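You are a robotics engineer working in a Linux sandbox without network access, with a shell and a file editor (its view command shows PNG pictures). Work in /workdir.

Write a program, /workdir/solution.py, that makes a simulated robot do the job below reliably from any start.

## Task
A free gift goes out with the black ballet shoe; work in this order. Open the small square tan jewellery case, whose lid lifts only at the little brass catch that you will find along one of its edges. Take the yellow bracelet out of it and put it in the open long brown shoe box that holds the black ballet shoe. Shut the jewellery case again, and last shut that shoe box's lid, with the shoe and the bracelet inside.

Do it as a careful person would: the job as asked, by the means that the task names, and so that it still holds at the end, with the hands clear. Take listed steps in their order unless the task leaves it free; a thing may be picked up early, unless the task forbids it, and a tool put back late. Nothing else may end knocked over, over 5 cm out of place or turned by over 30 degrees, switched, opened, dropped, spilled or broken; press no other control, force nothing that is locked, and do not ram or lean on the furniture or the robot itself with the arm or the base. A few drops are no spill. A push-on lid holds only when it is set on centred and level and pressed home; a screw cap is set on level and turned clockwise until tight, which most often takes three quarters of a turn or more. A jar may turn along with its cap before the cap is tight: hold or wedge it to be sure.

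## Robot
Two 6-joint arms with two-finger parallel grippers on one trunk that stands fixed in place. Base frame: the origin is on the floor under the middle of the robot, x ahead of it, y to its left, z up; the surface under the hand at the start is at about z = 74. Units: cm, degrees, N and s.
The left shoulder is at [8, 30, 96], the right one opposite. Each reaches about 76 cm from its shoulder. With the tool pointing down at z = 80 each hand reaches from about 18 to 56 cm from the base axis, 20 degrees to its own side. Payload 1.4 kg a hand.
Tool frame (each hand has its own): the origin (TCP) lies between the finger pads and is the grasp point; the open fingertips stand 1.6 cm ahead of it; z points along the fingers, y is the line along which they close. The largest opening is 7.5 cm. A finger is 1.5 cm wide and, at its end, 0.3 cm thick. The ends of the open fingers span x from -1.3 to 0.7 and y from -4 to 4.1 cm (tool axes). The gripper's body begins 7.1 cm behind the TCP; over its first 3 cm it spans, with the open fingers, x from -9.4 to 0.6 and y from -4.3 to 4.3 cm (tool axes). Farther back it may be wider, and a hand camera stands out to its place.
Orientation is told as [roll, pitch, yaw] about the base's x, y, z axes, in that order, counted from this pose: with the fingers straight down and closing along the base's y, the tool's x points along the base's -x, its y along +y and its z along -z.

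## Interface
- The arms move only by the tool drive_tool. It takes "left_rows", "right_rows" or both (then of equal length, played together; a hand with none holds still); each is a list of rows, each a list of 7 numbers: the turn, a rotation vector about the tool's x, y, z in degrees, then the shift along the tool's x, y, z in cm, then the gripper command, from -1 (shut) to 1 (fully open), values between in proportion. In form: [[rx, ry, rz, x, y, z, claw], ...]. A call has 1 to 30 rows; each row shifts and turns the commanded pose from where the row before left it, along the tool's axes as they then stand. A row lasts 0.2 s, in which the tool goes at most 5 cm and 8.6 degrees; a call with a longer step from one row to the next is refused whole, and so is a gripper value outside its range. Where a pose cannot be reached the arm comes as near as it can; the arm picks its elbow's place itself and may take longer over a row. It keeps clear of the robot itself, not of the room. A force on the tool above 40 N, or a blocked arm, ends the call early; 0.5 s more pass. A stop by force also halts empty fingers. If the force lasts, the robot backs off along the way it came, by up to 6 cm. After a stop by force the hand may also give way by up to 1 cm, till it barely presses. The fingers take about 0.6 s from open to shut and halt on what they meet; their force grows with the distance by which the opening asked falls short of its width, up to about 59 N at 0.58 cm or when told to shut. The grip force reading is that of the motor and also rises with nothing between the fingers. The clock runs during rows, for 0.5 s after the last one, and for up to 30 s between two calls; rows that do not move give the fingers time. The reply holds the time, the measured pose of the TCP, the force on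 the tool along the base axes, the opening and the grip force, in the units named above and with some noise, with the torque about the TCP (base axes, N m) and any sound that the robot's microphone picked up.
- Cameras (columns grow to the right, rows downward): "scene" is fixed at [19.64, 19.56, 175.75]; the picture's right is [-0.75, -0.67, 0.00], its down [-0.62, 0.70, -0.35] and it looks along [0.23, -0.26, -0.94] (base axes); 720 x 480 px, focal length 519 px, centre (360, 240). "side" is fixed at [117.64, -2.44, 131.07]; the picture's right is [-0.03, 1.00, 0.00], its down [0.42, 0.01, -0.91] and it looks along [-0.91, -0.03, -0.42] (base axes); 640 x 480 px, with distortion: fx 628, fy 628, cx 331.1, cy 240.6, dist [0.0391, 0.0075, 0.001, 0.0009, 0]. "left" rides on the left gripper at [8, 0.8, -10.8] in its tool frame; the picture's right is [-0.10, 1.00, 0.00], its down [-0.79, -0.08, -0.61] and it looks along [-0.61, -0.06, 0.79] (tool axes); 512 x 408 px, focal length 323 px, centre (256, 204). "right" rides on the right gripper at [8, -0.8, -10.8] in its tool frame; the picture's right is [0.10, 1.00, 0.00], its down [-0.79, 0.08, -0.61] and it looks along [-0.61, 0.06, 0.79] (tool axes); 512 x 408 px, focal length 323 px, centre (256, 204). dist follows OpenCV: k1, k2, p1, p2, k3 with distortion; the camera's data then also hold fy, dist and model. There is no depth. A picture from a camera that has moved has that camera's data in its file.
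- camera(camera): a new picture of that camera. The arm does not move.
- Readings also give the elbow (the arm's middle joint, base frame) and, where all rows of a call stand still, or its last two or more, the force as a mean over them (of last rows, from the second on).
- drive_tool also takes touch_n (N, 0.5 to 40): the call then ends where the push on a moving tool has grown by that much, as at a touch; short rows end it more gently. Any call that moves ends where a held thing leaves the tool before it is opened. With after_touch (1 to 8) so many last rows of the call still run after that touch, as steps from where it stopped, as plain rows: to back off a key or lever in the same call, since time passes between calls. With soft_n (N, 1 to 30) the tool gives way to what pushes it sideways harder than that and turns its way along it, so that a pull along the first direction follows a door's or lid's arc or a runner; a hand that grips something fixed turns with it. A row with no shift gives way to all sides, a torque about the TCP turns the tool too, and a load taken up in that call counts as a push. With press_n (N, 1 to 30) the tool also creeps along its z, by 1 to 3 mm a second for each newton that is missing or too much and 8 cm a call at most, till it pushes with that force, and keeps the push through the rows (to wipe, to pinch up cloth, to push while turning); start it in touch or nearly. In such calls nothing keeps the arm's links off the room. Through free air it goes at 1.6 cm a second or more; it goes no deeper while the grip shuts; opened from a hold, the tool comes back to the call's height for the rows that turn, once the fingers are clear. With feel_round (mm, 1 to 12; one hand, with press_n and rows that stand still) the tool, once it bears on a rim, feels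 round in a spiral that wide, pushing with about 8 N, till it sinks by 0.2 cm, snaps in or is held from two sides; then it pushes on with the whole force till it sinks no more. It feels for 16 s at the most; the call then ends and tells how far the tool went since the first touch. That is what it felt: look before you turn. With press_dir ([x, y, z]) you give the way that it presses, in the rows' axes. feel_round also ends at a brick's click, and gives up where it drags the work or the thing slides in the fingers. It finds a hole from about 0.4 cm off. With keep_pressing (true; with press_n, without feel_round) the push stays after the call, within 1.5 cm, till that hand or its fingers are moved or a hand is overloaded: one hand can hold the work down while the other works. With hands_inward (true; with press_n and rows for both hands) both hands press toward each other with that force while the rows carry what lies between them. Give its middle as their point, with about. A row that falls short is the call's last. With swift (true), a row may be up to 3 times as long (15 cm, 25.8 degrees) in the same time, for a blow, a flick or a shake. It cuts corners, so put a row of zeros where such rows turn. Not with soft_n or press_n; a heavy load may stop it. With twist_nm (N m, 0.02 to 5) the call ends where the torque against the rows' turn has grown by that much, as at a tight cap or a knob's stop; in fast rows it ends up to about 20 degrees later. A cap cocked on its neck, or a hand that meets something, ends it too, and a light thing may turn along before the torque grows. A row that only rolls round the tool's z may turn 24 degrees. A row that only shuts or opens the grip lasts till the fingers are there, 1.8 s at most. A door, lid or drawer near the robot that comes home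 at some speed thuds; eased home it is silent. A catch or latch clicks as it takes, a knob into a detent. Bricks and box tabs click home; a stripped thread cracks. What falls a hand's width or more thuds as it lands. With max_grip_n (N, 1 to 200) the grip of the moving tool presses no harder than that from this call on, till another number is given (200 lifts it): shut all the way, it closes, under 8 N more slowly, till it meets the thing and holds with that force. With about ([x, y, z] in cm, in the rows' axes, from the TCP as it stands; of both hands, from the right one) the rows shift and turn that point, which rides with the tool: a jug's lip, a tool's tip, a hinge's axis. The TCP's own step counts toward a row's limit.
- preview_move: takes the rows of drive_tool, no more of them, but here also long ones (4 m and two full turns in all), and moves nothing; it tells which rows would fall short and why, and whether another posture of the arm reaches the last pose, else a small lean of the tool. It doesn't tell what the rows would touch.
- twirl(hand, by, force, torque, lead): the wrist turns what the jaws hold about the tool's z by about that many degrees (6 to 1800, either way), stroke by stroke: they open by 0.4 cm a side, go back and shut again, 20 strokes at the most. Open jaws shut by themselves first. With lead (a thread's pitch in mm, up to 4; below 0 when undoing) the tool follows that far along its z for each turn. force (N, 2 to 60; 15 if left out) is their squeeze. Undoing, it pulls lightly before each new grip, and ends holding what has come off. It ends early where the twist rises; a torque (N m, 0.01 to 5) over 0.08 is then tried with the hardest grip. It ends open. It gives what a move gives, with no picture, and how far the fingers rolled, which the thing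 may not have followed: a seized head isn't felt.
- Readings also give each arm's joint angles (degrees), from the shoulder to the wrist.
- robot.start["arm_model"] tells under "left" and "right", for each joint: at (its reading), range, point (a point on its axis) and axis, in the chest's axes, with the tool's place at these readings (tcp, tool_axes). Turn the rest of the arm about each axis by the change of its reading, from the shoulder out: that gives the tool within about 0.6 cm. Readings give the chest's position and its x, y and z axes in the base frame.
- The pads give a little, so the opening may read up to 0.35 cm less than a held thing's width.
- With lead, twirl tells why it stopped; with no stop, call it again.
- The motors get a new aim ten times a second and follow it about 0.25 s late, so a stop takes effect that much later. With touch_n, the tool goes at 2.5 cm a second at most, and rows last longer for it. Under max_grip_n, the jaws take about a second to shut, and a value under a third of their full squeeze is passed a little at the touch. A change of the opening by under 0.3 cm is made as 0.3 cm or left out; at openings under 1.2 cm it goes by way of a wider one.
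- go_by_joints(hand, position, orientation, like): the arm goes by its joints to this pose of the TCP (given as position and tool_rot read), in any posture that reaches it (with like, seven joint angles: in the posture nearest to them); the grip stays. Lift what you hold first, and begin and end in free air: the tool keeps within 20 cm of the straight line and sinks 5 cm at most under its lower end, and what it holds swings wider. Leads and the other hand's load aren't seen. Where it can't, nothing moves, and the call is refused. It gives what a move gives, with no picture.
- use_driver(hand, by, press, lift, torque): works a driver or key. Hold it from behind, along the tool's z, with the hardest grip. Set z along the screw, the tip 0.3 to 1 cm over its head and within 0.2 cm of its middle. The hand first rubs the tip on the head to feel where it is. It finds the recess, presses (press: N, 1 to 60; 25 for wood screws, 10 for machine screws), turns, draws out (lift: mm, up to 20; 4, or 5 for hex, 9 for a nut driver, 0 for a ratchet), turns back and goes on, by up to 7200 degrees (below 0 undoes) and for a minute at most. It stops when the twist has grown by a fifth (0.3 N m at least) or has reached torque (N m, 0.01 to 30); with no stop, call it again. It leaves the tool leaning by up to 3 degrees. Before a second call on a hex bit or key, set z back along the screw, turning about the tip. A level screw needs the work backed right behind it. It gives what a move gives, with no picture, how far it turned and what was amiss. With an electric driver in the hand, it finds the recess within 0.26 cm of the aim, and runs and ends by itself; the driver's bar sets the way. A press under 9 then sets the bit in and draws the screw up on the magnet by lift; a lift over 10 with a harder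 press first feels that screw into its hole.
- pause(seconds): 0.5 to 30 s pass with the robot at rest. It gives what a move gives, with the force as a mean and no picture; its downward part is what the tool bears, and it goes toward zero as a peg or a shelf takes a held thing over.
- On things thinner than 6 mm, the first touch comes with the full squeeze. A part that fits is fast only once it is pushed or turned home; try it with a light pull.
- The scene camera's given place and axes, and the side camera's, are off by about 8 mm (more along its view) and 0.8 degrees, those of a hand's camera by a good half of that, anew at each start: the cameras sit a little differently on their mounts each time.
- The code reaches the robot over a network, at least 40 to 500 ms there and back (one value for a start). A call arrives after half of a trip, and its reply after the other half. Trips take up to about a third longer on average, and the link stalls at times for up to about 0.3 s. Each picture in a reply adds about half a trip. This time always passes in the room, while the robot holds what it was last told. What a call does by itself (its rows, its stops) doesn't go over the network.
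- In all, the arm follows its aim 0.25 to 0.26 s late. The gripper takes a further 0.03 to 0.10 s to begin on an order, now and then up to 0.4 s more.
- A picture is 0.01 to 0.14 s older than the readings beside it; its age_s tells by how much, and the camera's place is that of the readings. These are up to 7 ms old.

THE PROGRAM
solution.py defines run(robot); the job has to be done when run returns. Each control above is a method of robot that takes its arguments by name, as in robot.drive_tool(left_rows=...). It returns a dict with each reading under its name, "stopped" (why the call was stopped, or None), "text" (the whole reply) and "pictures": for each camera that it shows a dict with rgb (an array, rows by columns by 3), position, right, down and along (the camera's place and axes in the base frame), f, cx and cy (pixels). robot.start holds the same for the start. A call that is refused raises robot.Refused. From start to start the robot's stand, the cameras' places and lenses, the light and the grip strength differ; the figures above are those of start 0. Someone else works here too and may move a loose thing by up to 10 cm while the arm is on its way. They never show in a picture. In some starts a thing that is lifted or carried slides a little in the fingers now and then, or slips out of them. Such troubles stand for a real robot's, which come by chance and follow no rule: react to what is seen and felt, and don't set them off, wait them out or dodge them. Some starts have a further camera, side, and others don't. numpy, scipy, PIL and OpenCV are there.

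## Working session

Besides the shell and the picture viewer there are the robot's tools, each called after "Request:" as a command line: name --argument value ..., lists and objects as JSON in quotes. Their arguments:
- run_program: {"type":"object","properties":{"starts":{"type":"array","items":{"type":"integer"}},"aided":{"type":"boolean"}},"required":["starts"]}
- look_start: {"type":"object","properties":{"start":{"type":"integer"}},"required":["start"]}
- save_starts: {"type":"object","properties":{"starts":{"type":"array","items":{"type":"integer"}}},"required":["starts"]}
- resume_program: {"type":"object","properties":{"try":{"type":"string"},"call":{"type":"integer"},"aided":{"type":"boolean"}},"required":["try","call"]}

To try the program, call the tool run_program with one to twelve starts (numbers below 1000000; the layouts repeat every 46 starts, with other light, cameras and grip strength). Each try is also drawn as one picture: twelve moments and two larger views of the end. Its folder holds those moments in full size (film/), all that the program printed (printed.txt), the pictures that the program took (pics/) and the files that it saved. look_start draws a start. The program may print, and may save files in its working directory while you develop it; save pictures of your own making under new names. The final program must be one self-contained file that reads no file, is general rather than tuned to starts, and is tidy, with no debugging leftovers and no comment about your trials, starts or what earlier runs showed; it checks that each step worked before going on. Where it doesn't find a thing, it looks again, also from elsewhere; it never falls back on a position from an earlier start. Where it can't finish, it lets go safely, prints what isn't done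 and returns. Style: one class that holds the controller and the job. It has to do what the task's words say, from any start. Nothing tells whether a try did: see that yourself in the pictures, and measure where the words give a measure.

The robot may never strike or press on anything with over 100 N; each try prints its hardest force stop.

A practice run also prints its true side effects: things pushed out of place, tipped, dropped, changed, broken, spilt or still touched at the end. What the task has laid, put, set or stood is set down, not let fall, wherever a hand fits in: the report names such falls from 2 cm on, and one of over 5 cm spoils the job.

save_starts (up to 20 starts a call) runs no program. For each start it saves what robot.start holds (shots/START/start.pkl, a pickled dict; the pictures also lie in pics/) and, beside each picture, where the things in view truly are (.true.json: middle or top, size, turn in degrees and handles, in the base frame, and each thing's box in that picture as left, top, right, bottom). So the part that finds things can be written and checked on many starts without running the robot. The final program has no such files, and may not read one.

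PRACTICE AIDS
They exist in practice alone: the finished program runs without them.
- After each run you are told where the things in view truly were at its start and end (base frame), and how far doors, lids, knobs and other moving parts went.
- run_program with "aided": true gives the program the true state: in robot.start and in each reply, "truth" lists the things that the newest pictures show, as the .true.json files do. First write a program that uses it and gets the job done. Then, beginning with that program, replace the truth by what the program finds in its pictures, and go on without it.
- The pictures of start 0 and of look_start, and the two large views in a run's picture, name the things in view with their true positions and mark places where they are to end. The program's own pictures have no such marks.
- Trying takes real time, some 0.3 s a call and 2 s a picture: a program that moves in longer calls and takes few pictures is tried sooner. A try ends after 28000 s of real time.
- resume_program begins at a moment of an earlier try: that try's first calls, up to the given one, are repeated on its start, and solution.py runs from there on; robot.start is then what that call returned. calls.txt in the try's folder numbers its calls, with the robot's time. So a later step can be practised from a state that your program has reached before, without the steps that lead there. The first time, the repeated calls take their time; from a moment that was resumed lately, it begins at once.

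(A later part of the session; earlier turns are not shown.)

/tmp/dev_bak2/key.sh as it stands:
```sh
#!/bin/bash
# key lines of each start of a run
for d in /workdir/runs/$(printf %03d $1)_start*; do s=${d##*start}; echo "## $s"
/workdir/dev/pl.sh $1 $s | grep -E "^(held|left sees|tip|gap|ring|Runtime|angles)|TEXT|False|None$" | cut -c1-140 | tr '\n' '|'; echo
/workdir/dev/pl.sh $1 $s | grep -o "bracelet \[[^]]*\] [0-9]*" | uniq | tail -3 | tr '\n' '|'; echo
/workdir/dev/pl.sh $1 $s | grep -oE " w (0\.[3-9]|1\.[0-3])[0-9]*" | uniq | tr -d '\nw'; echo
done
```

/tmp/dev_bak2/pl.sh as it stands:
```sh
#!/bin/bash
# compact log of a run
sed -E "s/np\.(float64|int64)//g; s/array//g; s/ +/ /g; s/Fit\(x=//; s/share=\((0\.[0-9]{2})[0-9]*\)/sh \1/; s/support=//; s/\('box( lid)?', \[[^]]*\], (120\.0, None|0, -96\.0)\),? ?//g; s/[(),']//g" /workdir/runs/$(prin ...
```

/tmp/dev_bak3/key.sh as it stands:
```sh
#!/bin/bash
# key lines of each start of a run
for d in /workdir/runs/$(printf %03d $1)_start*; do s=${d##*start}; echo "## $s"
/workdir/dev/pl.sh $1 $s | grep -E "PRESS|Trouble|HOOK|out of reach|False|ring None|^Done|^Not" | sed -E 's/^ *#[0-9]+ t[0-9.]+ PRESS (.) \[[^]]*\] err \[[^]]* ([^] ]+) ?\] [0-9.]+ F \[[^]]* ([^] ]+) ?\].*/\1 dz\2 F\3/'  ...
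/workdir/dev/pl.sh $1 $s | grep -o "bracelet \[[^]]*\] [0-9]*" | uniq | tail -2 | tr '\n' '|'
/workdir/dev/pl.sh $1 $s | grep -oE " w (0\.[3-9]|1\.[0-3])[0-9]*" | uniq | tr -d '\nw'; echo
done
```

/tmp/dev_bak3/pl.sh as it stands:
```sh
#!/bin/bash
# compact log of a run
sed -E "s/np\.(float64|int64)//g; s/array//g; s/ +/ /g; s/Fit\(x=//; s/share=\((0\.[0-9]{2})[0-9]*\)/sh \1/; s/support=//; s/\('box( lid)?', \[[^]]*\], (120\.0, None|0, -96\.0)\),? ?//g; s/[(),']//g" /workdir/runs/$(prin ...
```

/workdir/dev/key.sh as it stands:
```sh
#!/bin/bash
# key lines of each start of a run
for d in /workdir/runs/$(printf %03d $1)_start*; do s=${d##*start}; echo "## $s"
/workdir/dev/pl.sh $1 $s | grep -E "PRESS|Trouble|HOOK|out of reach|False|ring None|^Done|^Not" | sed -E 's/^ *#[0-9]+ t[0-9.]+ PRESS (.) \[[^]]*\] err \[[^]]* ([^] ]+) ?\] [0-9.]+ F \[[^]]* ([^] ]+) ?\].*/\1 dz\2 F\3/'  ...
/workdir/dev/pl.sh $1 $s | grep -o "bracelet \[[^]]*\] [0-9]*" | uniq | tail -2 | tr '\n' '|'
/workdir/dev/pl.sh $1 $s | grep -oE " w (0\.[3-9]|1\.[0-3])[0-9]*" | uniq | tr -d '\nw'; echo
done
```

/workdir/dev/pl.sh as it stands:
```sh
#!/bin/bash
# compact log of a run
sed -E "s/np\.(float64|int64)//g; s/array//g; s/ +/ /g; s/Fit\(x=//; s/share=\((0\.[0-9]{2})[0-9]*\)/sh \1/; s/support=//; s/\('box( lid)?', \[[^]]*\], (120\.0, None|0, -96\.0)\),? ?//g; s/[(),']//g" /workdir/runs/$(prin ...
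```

Request:
run_program --starts '[100,101,102,103,104,105,106,107,108,109]'

```text
start 100: the program ran to its end; ended at 210 s after 120 calls; force stops 0; side effects: none; picture: runs/016_start100/film.png
truly, at the start (base frame, cm): jewelry case lid middle [53.0, -25.1, 78.0], turned to -0.0 degrees (shut 0.0, open 100.0); long shoe box top [46.9, 11.2, 74.3], turned -96.0 degrees; long shoe box lid middle [46.0, 1.4, 90.6], turned to 120.0 degrees (shut 0.0, open 150.0); slide sandal middle [49.9, 25.4, 87.5], turned -91.0 degrees; jewelry case middle [53.0, -25.0, 75.4], turned 0.0 degrees; narrow shoe box lid middle [52.3, 25.6, 84.2], turned to -0.0 degrees (shut 0.0, open 150.0); narrow shoe box middle [52.3, 24.9, 79.1], turned -93.0 degrees; sneaker middle [54.3, 39.9, 92.8], turned -87.0 degrees; long shoe box middle [46.1, 11.3, 79.1], turned -96.0 degrees; ballet shoe middle [46.9, 10.9, 77.4], turned -90.0 degrees; small carton lid middle [55.8, 43.2, 86.8], turned to -0.0 degrees (shut 0.0, open 150.0); small carton middle [55.8, 44.0, 80.3], turned -89.0 degrees; UV shoe sanitizer start key middle [69.4, -52.0, 79.6], slid to -0.0 (shut 0.0, open 0.5); ballet shoe middle [62.0, 52.6, 90.9], turned -88.0 degrees
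truly, at the end (base frame, cm): jewelry case lid middle [53.2, -24.9, 78.0], turned to -0.0 degrees (shut 0.0, open 100.0); long shoe box lid middle [47.0, 11.9, 84.3], turned to -0.0 degrees (shut 0.0, open 150.0); jewelry case middle [53.2, -24.8, 75.4], turned 4.0 degrees; slide sandal middle [49.9, 25.4, 87.5], turned -91.0 degrees; long shoe box middle [46.1, 11.3, 79.1], turned -96.0 degrees; ballet shoe middle [46.9, 10.9, 77.4], turned -90.0 degrees; UV shoe sanitizer start key middle [69.4, -52.0, 79.6], slid to -0.0 (shut 0.0, open 0.5); narrow shoe box lid middle [52.3, 25.6, 84.2], turned to -0.0 degrees (shut 0.0, open 150.0); narrow shoe box middle [52.3, 24.9, 79.1], turned -93.0 degrees; wash dish middle [85.0, -27.0, 76.3], turned -90.0 degrees; sneaker middle [54.3, 39.9, 92.8], turned -87.0 degrees; UV shoe sanitizer middle [88.2, -46.0, 81.7], turned -90.0 degrees; worn shoe box lid middle [78.0, 0.2, 84.2], turned to -0.0 degrees (shut 0.0, open 150.0); small carton lid middle [55.8, 43.2, 86.8], turned to -0.0 degrees (shut 0.0, open 150.0); jewelled sandal middle [79.2, 2.5, 86.7], turned -96.0 degrees; UV shoe sanitizer lid middle [91.8, -46.0, 90.4], turned to -0.0 degrees (shut 0.0, open 105.0)
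truly, parts that move: jewelry case lid turns from 0 (shut) to 100 (open) degrees: -0 at the start, -0 to 95.5 on the way, -0 at the end; long shoe box lid turns from 0 (shut) to 150 (open) degrees: 120 at the start, -0 to 120.1 on the way, -0 at the end; narrow shoe box lid turns from 0 (shut) to 150 (open) degrees: -0 at the start, -0 to -0 on the way, -0 at the end; small carton lid turns from 0 (shut) to 150 (open) degrees: -0 at the start, -0 to -0 on the way, -0 at the end; UV shoe sanitizer start key slides from 0 (shut) to 5 (open) mm: -0 at the start, -0 to -0 on the way, -0 at the end; worn shoe box lid turns from 0 (shut) to 150 (open) degrees: -0 at the start, -0 to -0 on the way, -0 at the end; UV shoe sanitizer lid turns from 0 (shut) to 105 (open) degrees: -0 at the start, -0 to -0 on the way, -0 at the end
t31.6 open_case: the lid didn't come up with the catch
Done: the bracelet is in the shoe box, and both lids are shut.

start 101: the program ran to its end; ended at 226 s after 112 calls; force stops 0; side effects: none; picture: runs/016_start101/film.png
truly, at the start (base frame, cm): jewelry case lid middle [48.0, -20.1, 78.0], turned to -0.0 degrees (shut 0.0, open 100.0); long shoe box top [41.9, 16.2, 74.3], turned -96.0 degrees; long shoe box lid middle [41.0, 6.4, 90.6], turned to 120.0 degrees (shut 0.0, open 150.0); slide sandal middle [44.9, 30.4, 87.5], turned -91.0 degrees; narrow shoe box lid middle [47.3, 30.6, 84.2], turned to -0.0 degrees (shut 0.0, open 150.0); jewelry case middle [48.0, -20.0, 75.4], turned 0.0 degrees; narrow shoe box middle [47.3, 29.9, 79.1], turned -93.0 degrees; long shoe box middle [41.1, 16.3, 79.1], turned -96.0 degrees; ballet shoe middle [41.9, 15.9, 77.4], turned -90.0 degrees; sneaker middle [49.3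, 44.9, 92.8], turned -87.0 degrees; small carton lid middle [50.8, 48.2, 86.8], turned to -0.0 degrees (shut 0.0, open 150.0); small carton middle [50.8, 49.0, 80.3], turned -89.0 degrees; ballet shoe middle [57.0, 57.6, 90.9], turned -88.0 degrees; UV shoe sanitizer middle [83.2, -41.0, 81.7], turned -90.0 degrees; wash dish middle [80.0, -22.0, 76.3], turned -90.0 degrees
truly, at the end (base frame, cm): jewelry case lid middle [48.2, -20.4, 78.0], turned to -0.0 degrees (shut 0.0, open 100.0); long shoe box lid middle [42.0, 16.9, 84.3], turned to -0.0 degrees (shut 0.0, open 150.0); jewelry case middle [48.2, -20.3, 75.4], turned 0.0 degrees; slide sandal middle [44.9, 30.4, 87.5], turned -91.0 degrees; long shoe box middle [41.1, 16.3, 79.1], turned -95.0 degrees; ballet shoe middle [41.9, 15.9, 77.4], turned -90.0 degrees; narrow shoe box lid middle [47.3, 30.6, 84.2], turned to -0.0 degrees (shut 0.0, open 150.0); wash dish middle [80.0, -22.0, 76.3], turned -90.0 degrees; narrow shoe box middle [47.3, 29.9, 79.1], turned -93.0 degrees; UV shoe sanitizer middle [83.2, -41.0, 81.7], turned -90.0 degrees; sneaker middle [49.3, 44.9, 92.8], turned -87.0 degrees; worn shoe box lid middle [73.0, 5.2, 84.2], turned to -0.0 degrees (shut 0.0, open 150.0); UV shoe sanitizer lid middle [86.8, -41.0, 90.4], turned to -0.0 degrees (shut 0.0, open 105.0); jewelled sandal middle [74.2, 7.5, 86.7], turned -96.0 degrees; small carton lid middle [50.8, 48.2, 86.8], turned to -0.0 degrees (shut 0.0, open 150.0); worn shoe box middle [73.8, 7.4, 79.1], turned -96.0 degrees
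truly, parts that move: jewelry case lid turns from 0 (shut) to 100 (open) degrees: -0 at the start, -0 to 99.6 on the way, -0 at the end; long shoe box lid turns from 0 (shut) to 150 (open) degrees: 120 at the start, -0 to 120.1 on the way, -0 at the end; narrow shoe box lid turns from 0 (shut) to 150 (open) degrees: -0 at the start, -0 to -0 on the way, -0 at the end; small carton lid turns from 0 (shut) to 150 (open) degrees: -0 at the start, -0 to -0 on the way, -0 at the end; UV shoe sanitizer lid turns from 0 (shut) to 105 (open) degrees: -0 at the start, -0 to -0 on the way, -0 at the end; worn shoe box lid turns from 0 (shut) to 150 (open) degrees: -0 at the start, -0 to -0 on the way, -0 at the end; UV shoe sanitizer start key slides from 0 (shut) to 5 (open) mm: -0 at the start, -0 to -0 on the way, -0 at the end
Done: the bracelet is in the shoe box, and both lids are shut.

start 102: the program ran to its end; ended at 203 s after 109 calls; force stops 0; side effects: none; picture: runs/016_start102/film.png
truly, at the start (base frame, cm): jewelry case lid middle [53.0, -15.1, 78.0], turned to -0.0 degrees (shut 0.0, open 100.0); long shoe box top [46.9, 21.2, 74.3], turned -96.0 degrees; long shoe box lid middle [46.0, 11.4, 90.6], turned to 120.0 degrees (shut 0.0, open 150.0); slide sandal middle [49.9, 35.4, 87.5], turned -91.0 degrees; narrow shoe box lid middle [52.3, 35.6, 84.2], turned to -0.0 degrees (shut 0.0, open 150.0); long shoe box middle [46.1, 21.3, 79.1], turned -96.0 degrees; ballet shoe middle [46.9, 20.9, 77.4], turned -90.0 degrees; narrow shoe box middle [52.3, 34.9, 79.1], turned -93.0 degrees; jewelry case middle [53.0, -15.0, 75.4], turned 0.0 degrees; sneaker middle [54.3, 49.9, 92.8], turned -87.0 degrees; small carton lid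 middle [55.8, 53.2, 86.8], turned to -0.0 degrees (shut 0.0, open 150.0); small carton middle [55.8, 54.0, 80.3], turned -89.0 degrees; jewelled sandal middle [79.2, 12.5, 86.7], turned -96.0 degrees; worn shoe box lid middle [78.0, 10.2, 84.2], turned to -0.0 degrees (shut 0.0, open 150.0); worn shoe box middle [78.8, 12.4, 79.1], turned -96.0 degrees
truly, at the end (base frame, cm): jewelry case lid middle [53.0, -15.1, 78.0], turned to -0.0 degrees (shut 0.0, open 100.0); long shoe box lid middle [47.0, 21.9, 84.3], turned to -0.0 degrees (shut 0.0, open 150.0); jewelry case middle [53.0, -15.0, 75.4], turned 2.0 degrees; slide sandal middle [49.9, 35.4, 87.5], turned -91.0 degrees; long shoe box middle [46.1, 21.3, 79.1], turned -95.0 degrees; ballet shoe middle [46.9, 20.9, 77.4], turned -90.0 degrees; narrow shoe box lid middle [52.3, 35.6, 84.2], turned to -0.0 degrees (shut 0.0, open 150.0); narrow shoe box middle [52.3, 34.9, 79.1], turned -93.0 degrees; wash dish middle [85.0, -17.0, 76.3], turned -90.0 degrees; UV shoe sanitizer middle [88.2, -36.0, 81.7], turned -90.0 degrees; sneaker middle [54.3, 49.9, 92.8], turned -87.0 degrees; UV shoe sanitizer lid middle [91.8, -36.0, 90.4], turned to -0.0 degrees (shut 0.0, open 105.0); worn shoe box lid middle [78.0, 10.2, 84.2], turned to -0.0 degrees (shut 0.0, open 150.0); small carton lid middle [55.8, 53.2, 86.8], turned to -0.0 degrees (shut 0.0, open 150.0); jewelled sandal middle [79.2, 12.5, 86.7], turned -96.0 degrees
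truly, parts that move: jewelry case lid turns from 0 (shut) to 100 (open) degrees: -0 at the start, -0 to 92.1 on the way, -0 at the end; long shoe box lid turns from 0 (shut) to 150 (open) degrees: 120 at the start, -0 to 120.1 on the way, -0 at the end; narrow shoe box lid turns from 0 (shut) to 150 (open) degrees: -0 at the start, -0 to -0 on the way, -0 at the end; small carton lid turns from 0 (shut) to 150 (open) degrees: -0 at the start, -0 to -0 on the way, -0 at the end; worn shoe box lid turns from 0 (shut) to 150 (open) degrees: -0 at the start, -0 to -0 on the way, -0 at the end; UV shoe sanitizer lid turns from 0 (shut) to 105 (open) degrees: -0 at the start, -0 to -0 on the way, -0 at the end; UV shoe sanitizer start key slides from 0 (shut) to 5 (open) mm: -0 at the start, -0 to -0 on the way, -0 at the end
Done: the bracelet is in the shoe box, and both lids are shut.

start 103: the program ran to its end; ended at 221 s after 115 calls; force stops 0; side effects: none; picture: runs/016_start103/film.png
truly, at the start (base frame, cm): jewelry case lid middle [53.0, -20.1, 78.0], turned to -0.0 degrees (shut 0.0, open 100.0); long shoe box top [46.9, 16.2, 74.3], turned -96.0 degrees; long shoe box lid middle [46.0, 6.4, 90.6], turned to 120.0 degrees (shut 0.0, open 150.0); slide sandal middle [49.9, 30.4, 87.5], turned -91.0 degrees; narrow shoe box lid middle [52.3, 30.6, 84.2], turned to -0.0 degrees (shut 0.0, open 150.0); narrow shoe box middle [52.3, 29.9, 79.1], turned -93.0 degrees; long shoe box middle [46.1, 16.3, 79.1], turned -96.0 degrees; ballet shoe middle [46.9, 15.9, 77.4], turned -90.0 degrees; jewelry case middle [53.0, -20.0, 75.4], turned 0.0 degrees; sneaker middle [54.3, 44.9, 92.8], turned -87.0 degrees; small carton lid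 middle [55.8, 48.2, 86.8], turned to -0.0 degrees (shut 0.0, open 150.0); small carton middle [55.8, 49.0, 80.3], turned -89.0 degrees; jewelled sandal middle [79.2, 7.5, 86.7], turned -96.0 degrees
truly, at the end (base frame, cm): jewelry case lid middle [53.2, -20.1, 78.0], turned to -0.0 degrees (shut 0.0, open 100.0); long shoe box lid middle [47.0, 16.9, 84.3], turned to -0.0 degrees (shut 0.0, open 150.0); jewelry case middle [53.2, -20.0, 75.4], turned 1.0 degrees; slide sandal middle [49.9, 30.4, 87.5], turned -91.0 degrees; long shoe box middle [46.1, 16.3, 79.1], turned -95.0 degrees; narrow shoe box lid middle [52.3, 30.6, 84.2], turned to -0.0 degrees (shut 0.0, open 150.0); ballet shoe middle [46.9, 15.9, 77.4], turned -90.0 degrees; wash dish middle [85.0, -22.0, 76.3], turned -90.0 degrees; narrow shoe box middle [52.3, 29.9, 79.1], turned -93.0 degrees; UV shoe sanitizer middle [88.2, -41.0, 81.7], turned -90.0 degrees; sneaker middle [54.3, 44.9, 92.8], turned -87.0 degrees; UV shoe sanitizer lid middle [91.8, -41.0, 90.4], turned to -0.0 degrees (shut 0.0, open 105.0); worn shoe box lid middle [78.0, 5.2, 84.2], turned to -0.0 degrees (shut 0.0, open 150.0); small carton lid middle [55.8, 48.2, 86.8], turned to -0.0 degrees (shut 0.0, open 150.0); jewelled sandal middle [79.2, 7.5, 86.7], turned -96.0 degrees
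truly, parts that move: jewelry case lid turns from 0 (shut) to 100 (open) degrees: -0 at the start, -0 to 92.7 on the way, -0 at the end; long shoe box lid turns from 0 (shut) to 150 (open) degrees: 120 at the start, -0 to 120.1 on the way, -0 at the end; narrow shoe box lid turns from 0 (shut) to 150 (open) degrees: -0 at the start, -0 to -0 on the way, -0 at the end; small carton lid turns from 0 (shut) to 150 (open) degrees: -0 at the start, -0 to -0 on the way, -0 at the end; UV shoe sanitizer lid turns from 0 (shut) to 105 (open) degrees: -0 at the start, -0 to -0 on the way, -0 at the end; worn shoe box lid turns from 0 (shut) to 150 (open) degrees: -0 at the start, -0 to -0 on the way, -0 at the end
Done: the bracelet is in the shoe box, and both lids are shut.

start 104: the program ran to its end; ended at 182 s after 109 calls; force stops 0; side effects: none; picture: runs/016_start104/film.png
truly, at the start (base frame, cm): jewelry case lid middle [53.0, -25.1, 78.0], turned to -0.0 degrees (shut 0.0, open 100.0); long shoe box top [46.9, 11.2, 74.3], turned -96.0 degrees; long shoe box lid middle [46.0, 1.4, 90.6], turned to 120.0 degrees (shut 0.0, open 150.0); slide sandal middle [49.9, 25.4, 87.5], turned -91.0 degrees; jewelry case middle [53.0, -25.0, 75.4], turned 0.0 degrees; narrow shoe box lid middle [52.3, 25.6, 84.2], turned to -0.0 degrees (shut 0.0, open 150.0); narrow shoe box middle [52.3, 24.9, 79.1], turned -93.0 degrees; sneaker middle [54.3, 39.9, 92.8], turned -87.0 degrees; long shoe box middle [46.1, 11.3, 79.1], turned -96.0 degrees; ballet shoe middle [46.9, 10.9, 77.4], turned -90.0 degrees; small carton lid middle [55.8, 43.2, 86.8], turned to -0.0 degrees (shut 0.0, open 150.0); small carton middle [55.8, 44.0, 80.3], turned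 -89.0 degrees; UV shoe sanitizer start key middle [69.4, -52.0, 79.6], slid to -0.0 (shut 0.0, open 0.5); ballet shoe middle [62.0, 52.6, 90.9], turned -88.0 degrees
truly, at the end (base frame, cm): jewelry case lid middle [52.8, -24.6, 78.0], turned to -0.0 degrees (shut 0.0, open 100.0); long shoe box lid middle [47.0, 11.9, 84.3], turned to -0.0 degrees (shut 0.0, open 150.0); jewelry case middle [52.8, -24.5, 75.4], turned 0.0 degrees; slide sandal middle [49.9, 25.4, 87.5], turned -91.0 degrees; long shoe box middle [46.1, 11.3, 79.1], turned -96.0 degrees; ballet shoe middle [46.9, 10.9, 77.4], turned -90.0 degrees; narrow shoe box lid middle [52.3, 25.6, 84.2], turned to -0.0 degrees (shut 0.0, open 150.0); narrow shoe box middle [52.3, 24.9, 79.1], turned -93.0 degrees; wash dish middle [85.0, -27.0, 76.3], turned -90.0 degrees; sneaker middle [54.3, 39.9, 92.8], turned -87.0 degrees; UV shoe sanitizer middle [88.2, -46.0, 81.7], turned -90.0 degrees; worn shoe box lid middle [78.0, 0.2, 84.2], turned to -0.0 degrees (shut 0.0, open 150.0); jewelled sandal middle [79.2, 2.5, 86.7], turned -96.0 degrees; small carton lid middle [55.8, 43.2, 86.8], turned to -0.0 degrees (shut 0.0, open 150.0); UV shoe sanitizer lid middle [91.8, -46.0, 90.4], turned to -0.0 degrees (shut 0.0, open 105.0)
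truly, parts that move: jewelry case lid turns from 0 (shut) to 100 (open) degrees: -0 at the start, -0 to 95.9 on the way, -0 at the end; long shoe box lid turns from 0 (shut) to 150 (open) degrees: 120 at the start, -0 to 120.1 on the way, -0 at the end; narrow shoe box lid turns from 0 (shut) to 150 (open) degrees: -0 at the start, -0 to -0 on the way, -0 at the end; small carton lid turns from 0 (shut) to 150 (open) degrees: -0 at the start, -0 to -0 on the way, -0 at the end; UV shoe sanitizer start key slides from 0 (shut) to 5 (open) mm: -0 at the start, -0 to -0 on the way, -0 at the end; UV shoe sanitizer lid turns from 0 (shut) to 105 (open) degrees: -0 at the start, -0 to -0 on the way, -0 at the end; worn shoe box lid turns from 0 (shut) to 150 (open) degrees: -0 at the start, -0 to -0 on the way, -0 at the end
Done: the bracelet is in the shoe box, and both lids are shut.

start 105: the program ran to its end; ended at 184 s after 106 calls; force stops 0; side effects: none; picture: runs/016_start105/film.png
truly, at the start (base frame, cm): jewelry case lid middle [48.0, -20.1, 78.0], turned to -0.0 degrees (shut 0.0, open 100.0); long shoe box top [41.9, 16.2, 74.3], turned -96.0 degrees; long shoe box lid middle [41.0, 6.4, 90.6], turned to 120.0 degrees (shut 0.0, open 150.0); slide sandal middle [44.9, 30.4, 87.5], turned -91.0 degrees; narrow shoe box lid middle [47.3, 30.6, 84.2], turned to -0.0 degrees (shut 0.0, open 150.0); jewelry case middle [48.0, -20.0, 75.4], turned 0.0 degrees; narrow shoe box middle [47.3, 29.9, 79.1], turned -93.0 degrees; long shoe box middle [41.1, 16.3, 79.1], turned -96.0 degrees; ballet shoe middle [41.9, 15.9, 77.4], turned -90.0 degrees; sneaker middle [49.3, 44.9, 92.8], turned -87.0 degrees; small carton lid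 middle [50.8, 48.2, 86.8], turned to -0.0 degrees (shut 0.0, open 150.0); small carton middle [50.8, 49.0, 80.3], turned -89.0 degrees; UV shoe sanitizer middle [83.2, -41.0, 81.7], turned -90.0 degrees; wash dish middle [80.0, -22.0, 76.3], turned -90.0 degrees
truly, at the end (base frame, cm): jewelry case lid middle [47.6, -19.2, 78.0], turned to -0.0 degrees (shut 0.0, open 100.0); long shoe box lid middle [42.0, 16.9, 84.3], turned to -0.0 degrees (shut 0.0, open 150.0); jewelry case middle [47.6, -19.1, 75.4], turned -1.0 degrees; slide sandal middle [44.9, 30.4, 87.5], turned -91.0 degrees; long shoe box middle [41.1, 16.3, 79.1], turned -95.0 degrees; narrow shoe box lid middle [47.3, 30.6, 84.2], turned to -0.0 degrees (shut 0.0, open 150.0); ballet shoe middle [41.9, 15.9, 77.4], turned -90.0 degrees; narrow shoe box middle [47.3, 29.9, 79.1], turned -93.0 degrees; wash dish middle [80.0, -22.0, 76.3], turned -90.0 degrees; sneaker middle [49.3, 44.9, 92.8], turned -87.0 degrees; worn shoe box lid middle [73.0, 5.2, 84.2], turned to -0.0 degrees (shut 0.0, open 150.0); UV shoe sanitizer middle [83.2, -41.0, 81.7], turned -90.0 degrees; jewelled sandal middle [74.2, 7.5, 86.7], turned -96.0 degrees; small carton lid middle [50.8, 48.2, 86.8], turned to -0.0 degrees (shut 0.0, open 150.0); UV shoe sanitizer lid middle [86.8, -41.0, 90.4], turned to -0.0 degrees (shut 0.0, open 105.0); worn shoe box middle [73.8, 7.4, 79.1], turned -96.0 degrees
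truly, parts that move: jewelry case lid turns from 0 (shut) to 100 (open) degrees: -0 at the start, -0 to 87.8 on the way, -0 at the end; long shoe box lid turns from 0 (shut) to 150 (open) degrees: 120 at the start, -0 to 120.1 on the way, -0 at the end; narrow shoe box lid turns from 0 (shut) to 150 (open) degrees: -0 at the start, -0 to -0 on the way, -0 at the end; small carton lid turns from 0 (shut) to 150 (open) degrees: -0 at the start, -0 to -0 on the way, -0 at the end; UV shoe sanitizer lid turns from 0 (shut) to 105 (open) degrees: -0 at the start, -0 to -0 on the way, -0 at the end; worn shoe box lid turns from 0 (shut) to 150 (open) degrees: -0 at the start, -0 to -0 on the way, -0 at the end; UV shoe sanitizer start key slides from 0 (shut) to 5 (open) mm: -0 at the start, -0 to -0 on the way, -0 at the end
Done: the bracelet is in the shoe box, and both lids are shut.

start 106: the program ran to its end; ended at 187 s after 109 calls; force stops 0; side effects: none; picture: runs/016_start106/film.png
truly, at the start (base frame, cm): jewelry case lid middle [53.0, -15.1, 78.0], turned to -0.0 degrees (shut 0.0, open 100.0); long shoe box top [46.9, 21.2, 74.3], turned -96.0 degrees; long shoe box lid middle [46.0, 11.4, 90.6], turned to 120.0 degrees (shut 0.0, open 150.0); slide sandal middle [49.9, 35.4, 87.5], turned -91.0 degrees; narrow shoe box lid middle [52.3, 35.6, 84.2], turned to -0.0 degrees (shut 0.0, open 150.0); long shoe box middle [46.1, 21.3, 79.1], turned -96.0 degrees; ballet shoe middle [46.9, 20.9, 77.4], turned -90.0 degrees; narrow shoe box middle [52.3, 34.9, 79.1], turned -93.0 degrees; jewelry case middle [53.0, -15.0, 75.4], turned 0.0 degrees; sneaker middle [54.3, 49.9, 92.8], turned -87.0 degrees; small carton lid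 middle [55.8, 53.2, 86.8], turned to -0.0 degrees (shut 0.0, open 150.0); small carton middle [55.8, 54.0, 80.3], turned -89.0 degrees; UV shoe sanitizer start key middle [69.4, -42.0, 79.6], slid to -0.0 (shut 0.0, open 0.5); jewelled sandal middle [79.2, 12.5, 86.7], turned -96.0 degrees; worn shoe box lid middle [78.0, 10.2, 84.2], turned to -0.0 degrees (shut 0.0, open 150.0); worn shoe box middle [78.8, 12.4, 79.1], turned -96.0 degrees
truly, at the end (base frame, cm): jewelry case lid middle [52.9, -15.2, 78.0], turned to -0.0 degrees (shut 0.0, open 100.0); long shoe box top [46.9, 21.2, 74.3], turned -96.0 degrees; long shoe box lid middle [47.0, 21.9, 84.3], turned to -0.0 degrees (shut 0.0, open 150.0); jewelry case middle [52.9, -15.1, 75.4], turned 1.0 degrees; UV shoe sanitizer start key middle [69.4, -42.0, 79.6], slid to -0.0 (shut 0.0, open 0.5); slide sandal middle [49.9, 35.4, 87.5], turned -91.0 degrees; long shoe box middle [46.1, 21.3, 79.1], turned -96.0 degrees; narrow shoe box lid middle [52.3, 35.6, 84.2], turned to -0.0 degrees (shut 0.0, open 150.0); ballet shoe middle [46.9, 20.9, 77.4], turned -90.0 degrees; narrow shoe box middle [52.3, 34.9, 79.1], turned -93.0 degrees; wash dish middle [85.0, -17.0, 76.3], turned -90.0 degrees; UV shoe sanitizer middle [88.2, -36.0, 81.7], turned -90.0 degrees; sneaker middle [54.3, 49.9, 92.8], turned -87.0 degrees; UV shoe sanitizer lid middle [91.8, -36.0, 90.4], turned to -0.0 degrees (shut 0.0, open 105.0); worn shoe box lid middle [78.0, 10.2, 84.2], turned to -0.0 degrees (shut 0.0, open 150.0); small carton lid middle [55.8, 53.2, 86.8], turned to -0.0 degrees (shut 0.0, open 150.0)
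truly, parts that move: jewelry case lid turns from 0 (shut) to 100 (open) degrees: -0 at the start, -0 to 97.4 on the way, -0 at the end; long shoe box lid turns from 0 (shut) to 150 (open) degrees: 120 at the start, -0 to 120.1 on the way, -0 at the end; narrow shoe box lid turns from 0 (shut) to 150 (open) degrees: -0 at the start, -0 to -0 on the way, -0 at the end; small carton lid turns from 0 (shut) to 150 (open) degrees: -0 at the start, -0 to -0 on the way, -0 at the end; UV shoe sanitizer start key slides from 0 (shut) to 5 (open) mm: -0 at the start, -0 to -0 on the way, -0 at the end; worn shoe box lid turns from 0 (shut) to 150 (open) degrees: -0 at the start, -0 to -0 on the way, -0 at the end; UV shoe sanitizer lid turns from 0 (shut) to 105 (open) degrees: -0 at the start, -0 to -0 on the way, -0 at the end
Done: the bracelet is in the shoe box, and both lids are shut.

start 107: the program ran to its end; ended at 210 s after 109 calls; force stops 0; side effects: none; picture: runs/016_start107/film.png
truly, at the start (base frame, cm): jewelry case lid middle [53.0, -20.1, 78.0], turned to -0.0 degrees (shut 0.0, open 100.0); long shoe box top [46.9, 16.2, 74.3], turned -96.0 degrees; long shoe box lid middle [46.0, 6.4, 90.6], turned to 120.0 degrees (shut 0.0, open 150.0); slide sandal middle [49.9, 30.4, 87.5], turned -91.0 degrees; narrow shoe box lid middle [52.3, 30.6, 84.2], turned to -0.0 degrees (shut 0.0, open 150.0); narrow shoe box middle [52.3, 29.9, 79.1], turned -93.0 degrees; long shoe box middle [46.1, 16.3, 79.1], turned -96.0 degrees; ballet shoe middle [46.9, 15.9, 77.4], turned -90.0 degrees; jewelry case middle [53.0, -20.0, 75.4], turned 0.0 degrees; sneaker middle [54.3, 44.9, 92.8], turned -87.0 degrees; small carton lid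 middle [55.8, 48.2, 86.8], turned to -0.0 degrees (shut 0.0, open 150.0); small carton middle [55.8, 49.0, 80.3], turned -89.0 degrees; jewelled sandal middle [79.2, 7.5, 86.7], turned -96.0 degrees
truly, at the end (base frame, cm): jewelry case lid middle [53.0, -20.2, 78.0], turned to -0.0 degrees (shut 0.0, open 100.0); long shoe box top [46.9, 16.2, 74.3], turned -96.0 degrees; long shoe box lid middle [47.0, 16.9, 84.3], turned to -0.0 degrees (shut 0.0, open 150.0); jewelry case middle [53.0, -20.1, 75.4], turned 1.0 degrees; slide sandal middle [49.9, 30.4, 87.5], turned -91.0 degrees; long shoe box middle [46.1, 16.3, 79.1], turned -96.0 degrees; ballet shoe middle [46.9, 15.9, 77.4], turned -90.0 degrees; narrow shoe box lid middle [52.3, 30.6, 84.2], turned to -0.0 degrees (shut 0.0, open 150.0); narrow shoe box middle [52.3, 29.9, 79.1], turned -93.0 degrees; wash dish middle [85.0, -22.0, 76.3], turned -90.0 degrees; UV shoe sanitizer middle [88.2, -41.0, 81.7], turned -90.0 degrees; UV shoe sanitizer lid middle [91.8, -41.0, 90.4], turned to -0.0 degrees (shut 0.0, open 105.0); sneaker middle [54.3, 44.9, 92.8], turned -87.0 degrees; worn shoe box lid middle [78.0, 5.2, 84.2], turned to -0.0 degrees (shut 0.0, open 150.0); small carton lid middle [55.8, 48.2, 86.8], turned to -0.0 degrees (shut 0.0, open 150.0); jewelled sandal middle [79.2, 7.5, 86.7], turned -96.0 degrees
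truly, parts that move: jewelry case lid turns from 0 (shut) to 100 (open) degrees: -0 at the start, -0 to 96.3 on the way, -0 at the end; long shoe box lid turns from 0 (shut) to 150 (open) degrees: 120 at the start, -0 to 120.1 on the way, -0 at the end; narrow shoe box lid turns from 0 (shut) to 150 (open) degrees: -0 at the start, -0 to -0 on the way, -0 at the end; small carton lid turns from 0 (shut) to 150 (open) degrees: -0 at the start, -0 to -0 on the way, -0 at the end; UV shoe sanitizer start key slides from 0 (shut) to 5 (open) mm: -0 at the start, -0 to -0 on the way, -0 at the end; worn shoe box lid turns from 0 (shut) to 150 (open) degrees: -0 at the start, -0 to -0 on the way, -0 at the end; UV shoe sanitizer lid turns from 0 (shut) to 105 (open) degrees: -0 at the start, -0 to -0 on the way, -0 at the end
Done: the bracelet is in the shoe box, and both lids are shut.

start 108: the program ran to its end; ended at 193 s after 109 calls; force stops 0; side effects: none; picture: runs/016_start108/film.png
truly, at the start (base frame, cm): jewelry case lid middle [53.0, -25.1, 78.0], turned to -0.0 degrees (shut 0.0, open 100.0); long shoe box top [46.9, 11.2, 74.3], turned -96.0 degrees; long shoe box lid middle [46.0, 1.4, 90.6], turned to 120.0 degrees (shut 0.0, open 150.0); slide sandal middle [49.9, 25.4, 87.5], turned -91.0 degrees; jewelry case middle [53.0, -25.0, 75.4], turned 0.0 degrees; narrow shoe box lid middle [52.3, 25.6, 84.2], turned to -0.0 degrees (shut 0.0, open 150.0); narrow shoe box middle [52.3, 24.9, 79.1], turned -93.0 degrees; sneaker middle [54.3, 39.9, 92.8], turned -87.0 degrees; long shoe box middle [46.1, 11.3, 79.1], turned -96.0 degrees; ballet shoe middle [46.9, 10.9, 77.4], turned -90.0 degrees; small carton lid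 middle [55.8, 43.2, 86.8], turned to -0.0 degrees (shut 0.0, open 150.0); small carton middle [55.8, 44.0, 80.3], turned -89.0 degrees; UV shoe sanitizer start key middle [69.4, -52.0, 79.6], slid to -0.0 (shut 0.0, open 0.5); ballet shoe middle [62.0, 52.6, 90.9], turned -88.0 degrees
truly, at the end (base frame, cm): jewelry case lid middle [52.8, -24.6, 78.0], turned to -0.0 degrees (shut 0.0, open 100.0); long shoe box lid middle [47.0, 11.9, 84.3], turned to -0.0 degrees (shut 0.0, open 150.0); jewelry case middle [52.8, -24.5, 75.4], turned 1.0 degrees; slide sandal middle [49.9, 25.4, 87.5], turned -91.0 degrees; long shoe box middle [46.1, 11.3, 79.1], turned -96.0 degrees; ballet shoe middle [46.9, 10.9, 77.4], turned -90.0 degrees; narrow shoe box lid middle [52.3, 25.6, 84.2], turned to -0.0 degrees (shut 0.0, open 150.0); UV shoe sanitizer start key middle [69.4, -52.0, 79.6], slid to -0.0 (shut 0.0, open 0.5); narrow shoe box middle [52.3, 24.9, 79.1], turned -93.0 degrees; wash dish middle [85.0, -27.0, 76.3], turned -90.0 degrees; sneaker middle [54.3, 39.9, 92.8], turned -87.0 degrees; UV shoe sanitizer middle [88.2, -46.0, 81.7], turned -90.0 degrees; worn shoe box lid middle [78.0, 0.2, 84.2], turned to -0.0 degrees (shut 0.0, open 150.0); jewelled sandal middle [79.2, 2.5, 86.7], turned -96.0 degrees; small carton lid middle [55.8, 43.2, 86.8], turned to -0.0 degrees (shut 0.0, open 150.0); UV shoe sanitizer lid middle [91.8, -46.0, 90.4], turned to -0.0 degrees (shut 0.0, open 105.0)
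truly, parts that move: jewelry case lid turns from 0 (shut) to 100 (open) degrees: -0 at the start, -0 to 94.7 on the way, -0 at the end; long shoe box lid turns from 0 (shut) to 150 (open) degrees: 120 at the start, -0 to 120.1 on the way, -0 at the end; narrow shoe box lid turns from 0 (shut) to 150 (open) degrees: -0 at the start, -0 to -0 on the way, -0 at the end; small carton lid turns from 0 (shut) to 150 (open) degrees: -0 at the start, -0 to -0 on the way, -0 at the end; UV shoe sanitizer start key slides from 0 (shut) to 5 (open) mm: -0 at the start, -0 to -0 on the way, -0 at the end; worn shoe box lid turns from 0 (shut) to 150 (open) degrees: -0 at the start, -0 to -0 on the way, -0 at the end; UV shoe sanitizer lid turns from 0 (shut) to 105 (open) degrees: -0 at the start, -0 to -0 on the way, -0 at the end
Done: the bracelet is in the shoe box, and both lids are shut.

start 109: the program ran to its end; ended at 193 s after 111 calls; force stops 0; side effects: none; picture: runs/016_start109/film.png
truly, at the start (base frame, cm): jewelry case lid middle [48.0, -20.1, 78.0], turned to -0.0 degrees (shut 0.0, open 100.0); long shoe box top [41.9, 16.2, 74.3], turned -96.0 degrees; long shoe box lid middle [41.0, 6.4, 90.6], turned to 120.0 degrees (shut 0.0, open 150.0); slide sandal middle [44.9, 30.4, 87.5], turned -91.0 degrees; narrow shoe box lid middle [47.3, 30.6, 84.2], turned to -0.0 degrees (shut 0.0, open 150.0); jewelry case middle [48.0, -20.0, 75.4], turned 0.0 degrees; narrow shoe box middle [47.3, 29.9, 79.1], turned -93.0 degrees; long shoe box middle [41.1, 16.3, 79.1], turned -96.0 degrees; ballet shoe middle [41.9, 15.9, 77.4], turned -90.0 degrees; sneaker middle [49.3, 44.9, 92.8], turned -87.0 degrees; small carton lid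 middle [50.8, 48.2, 86.8], turned to -0.0 degrees (shut 0.0, open 150.0); small carton middle [50.8, 49.0, 80.3], turned -89.0 degrees; ballet shoe middle [57.0, 57.6, 90.9], turned -88.0 degrees; UV shoe sanitizer middle [83.2, -41.0, 81.7], turned -90.0 degrees; wash dish middle [80.0, -22.0, 76.3], turned -90.0 degrees
truly, at the end (base frame, cm): jewelry case lid middle [48.0, -20.3, 78.0], turned to -0.0 degrees (shut 0.0, open 100.0); long shoe box lid middle [42.0, 16.9, 84.3], turned to -0.0 degrees (shut 0.0, open 150.0); jewelry case middle [48.0, -20.2, 75.4], turned 2.0 degrees; slide sandal middle [44.9, 30.4, 87.5], turned -91.0 degrees; long shoe box middle [41.1, 16.3, 79.1], turned -96.0 degrees; narrow shoe box lid middle [47.3, 30.6, 84.2], turned to -0.0 degrees (shut 0.0, open 150.0); ballet shoe middle [41.9, 15.9, 77.4], turned -90.0 degrees; wash dish middle [80.0, -22.0, 76.3], turned -90.0 degrees; narrow shoe box middle [47.3, 29.9, 79.1], turned -93.0 degrees; UV shoe sanitizer middle [83.2, -41.0, 81.7], turned -90.0 degrees; worn shoe box lid middle [73.0, 5.2, 84.2], turned to -0.0 degrees (shut 0.0, open 150.0); sneaker middle [49.3, 44.9, 92.8], turned -87.0 degrees; jewelled sandal middle [74.2, 7.5, 86.7], turned -96.0 degrees; UV shoe sanitizer lid middle [86.8, -41.0, 90.4], turned to -0.0 degrees (shut 0.0, open 105.0); small carton lid middle [50.8, 48.2, 86.8], turned to -0.0 degrees (shut 0.0, open 150.0); worn shoe box middle [73.8, 7.4, 79.1], turned -96.0 degrees
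truly, parts that move: jewelry case lid turns from 0 (shut) to 100 (open) degrees: -0 at the start, -0 to 94.8 on the way, -0 at the end; long shoe box lid turns from 0 (shut) to 150 (open) degrees: 120 at the start, -0 to 120.1 on the way, -0 at the end; narrow shoe box lid turns from 0 (shut) to 150 (open) degrees: -0 at the start, -0 to -0 on the way, -0 at the end; small carton lid turns from 0 (shut) to 150 (open) degrees: -0 at the start, -0 to -0 on the way, -0 at the end; UV shoe sanitizer lid turns from 0 (shut) to 105 (open) degrees: -0 at the start, -0 to -0 on the way, -0 at the end; worn shoe box lid turns from 0 (shut) to 150 (open) degrees: -0 at the start, -0 to -0 on the way, -0 at the end; UV shoe sanitizer start key slides from 0 (shut) to 5 (open) mm: -0 at the start, -0 to -0 on the way, -0 at the end
Done: the bracelet is in the shoe box, and both lids are shut.
```

```bash
cd /workdir; dev/pl.sh 16 100 | sed -n 14,62p | cut -c1-170; dev/key.sh 16 | grep -v "^$" | cut -c1-150
```

```text
 -> track_box True
== open_case
== check_case
== find_case
 VIEW 3 #5 scene []
 -> fit_case [ 53.39 -23.28 74.02 0.09 0.  0.  0. ] sh 0.79 32.75
 -> choose 10 0 0
 #6 t10.8 r [ 51. -28.6 92.5] err [-0.1 -0. -0.2] 0.3 F [-3. -1. -1.] w 7.51 0.0 
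 -> calibrate [ 0.14 0.36 0.3  -0.31 -0.74 0.08] sh 0.76 80.25
 VIEW 4 #7 right []
 -> fit_case [ 52.88 -25.77 74.02 -4.08 -0.  -1.84 -3.2 ] sh 0.99 112.75
 -> catch_side -4.083757097442856
== lift_by_catch
 -> choose 5 0 55
 #8 t13.8 r [ 52.4 -34. 84.9] err [0.1 0. 0.3] 0.5 F [-4. 1. -0.] w 5.0 0.0 
 #9 arrive r x1 [ 52.44 -33.73 81.06] err [ 0.13 -0.16 -0.08] w 5.0
 VIEW 5 #10 right []
 -> fit_case [ 53.29 -25.15 73.93 -3.86 0.  -2.02 -2.02] sh 0.99 108.75
 -> track_case True
 #11 arrive r x1 [ 52.93 -32.68 77.96] err [ 0.16 -0.02 0.11] w 5.0
 VIEW 6 #12 right []
 -> fit_case [ 53.23 -25.1  74.03 -3.04 0.  0.37 -0.54] sh 0.98 102.5
 -> track_case True
 #15 arrive r x3 [ 52.92 -31.4 77.69] err [0.05 0.01 0.04] w 5.0
 #16 t22.5 r [ 52.8 -31.4 77.9] err [-0.1 0. 0.2] 0.5 F [-3. -0. -1.] w 2.57 13.0 
 #17 t27.5 r [ 53.1 -25.8 87. ] err [ 0. -0. 0.3] 0.4 F [-11. -4. -2.] w 2.57 12.7 
 #18 t29.1 r [ 53.2 -25.8 87. ] err [0. 0. 0.] 0.2 F [-7. -2. -1.] w 4.97 0.0 
 #19 t30.2 r [ 53. -30.5 86.7] err [ 0.1 0.3 -0.3] 0.3 F [10. 2. -1.] w 4.97 0.1 
== check_case
 -> choose 10 0 0
 #20 t31.6 r [ 51.2 -30.8 93.1] err [ 0. -0.2 0.2] 0.3 F [7. 0. 1.] w 7.47 0.1 
 -> calibrate [ 0.14 0.39 0.3  -0.19 -0.77 0.12] sh 0.82 89.0
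 VIEW 7 #21 right []
 -> fit_case [ 53.95 -25.27 72.79 -1.1  -0.94 1.56 0.2 ] sh 0.78 93.25
 -> fit_case [ 53.96 -25.32 72.73 -1.13 -0.49 1.37 0.17] sh 0.78 93.25
 -> fit_case [ 53.33 -24.35 73.76 -1.07 49.46 -0.36 2.4 ] sh 0.69 72.0
 -> fit_case [ 53.93 -26.26 74.04 -0.83 70.76 -0.37 0.22] sh 0.53 75.5
 -> fit_case [ 54.  -26.3  74.07 -0.79 89.28 -0.48 -0.03] sh 0.46 68.5
 -> track_case True
Trouble: the lid didnt come up with the catch
== back_off
== park
 #22 t33.5 l [ 27.8 14.6 106.9] err [-0. -0. -0.3] 0.6 F [ 0. 2. -5.] w 7.51 0.0 
 #23 t34.5 r [ 50.1 -30.9 98. ] err [-0.2 0. -0. ] 0.6 F [-1. 0. -3.] w 7.47 0.0 
 #24 t36.9 l [ 29.9 31.8 108. ] err [-0.1 -0.2 0. ] 0.3 F [ 0. -3. 1.] w 7.51 0.0 
 #25 t41.6 r [ 30.2 -32. 107.9] err [ 0.2 0. -0.1] 1.2 F [4. 1. 4.] w 7.47 0.2 
== open_case
== check_case
 -> choose 10 0 0
## 100
Trouble: the lid didnt come up with the catch|r dz-0.2 F5.|l dz-0.4 F4.|r dz-0.1 F13.|l dz-0. F8.| -> shows_shoe False|Done: the bracelet is in the sh
  0.67  0.7
## 101
r dz-0. F5.|l dz-1. F5.|r dz-0.2 F14.|l dz-0.1 F7.| -> shows_shoe False|Done: the bracelet is in the shoe box and both lids are shut.|
  0.81  0.66
## 102
r dz-0.2 F4.|l dz-1. F4.|r dz-0.3 F13.|l dz0. F8.| -> shows_shoe False|Done: the bracelet is in the shoe box and both lids are shut.|
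  0.8  0.65
## 103
r dz-0.3 F5.|l dz-1.4 F4.|r dz-0.2 F14.|l dz0. F9.| -> shows_shoe False|Done: the bracelet is in the shoe box and both lids are shut.|
  0.9  0.65
## 104
r dz-0.2 F4.|l dz-0.8 F4.|r dz-0.1 F14.|l dz-0.1 F7.| -> shows_shoe False|Done: the bracelet is in the shoe box and both lids are shut.|
  0.81  0.78  0.7
## 105
r dz-0.2 F4.|l dz-0.9 F4.|r dz-0.1 F15.|l dz-0. F8.| -> shows_shoe False|Done: the bracelet is in the shoe box and both lids are shut.|
  0.95  0.9  0.64
## 106
r dz-0.1 F4.|l dz-1.2 F4.|r dz-0.5 F13.|l dz-0. F9.| -> shows_shoe False|Done: the bracelet is in the shoe box and both lids are shut.|
  0.9  0.86  0.67  0.66  0.64
## 107
r dz-0.1 F5.|l dz-0.7 F3.|r dz-0.3 F12.|l dz-0. F8.| -> shows_shoe False|Done: the bracelet is in the shoe box and both lids are shut.|
  0.94  0.66
## 108
r dz-0.1 F4.|l dz-1. F6.|r dz-0.2 F12.|l dz-0. F8.| -> shows_shoe False|Done: the bracelet is in the shoe box and both lids are shut.|
  0.82  0.66
## 109
r dz-0.2 F5.|l dz0. F5.|r dz-0.3 F14.|l dz-0.1 F7.| -> shows_shoe False|Done: the bracelet is in the shoe box and both lids are shut.|
  0.67  0.7
```

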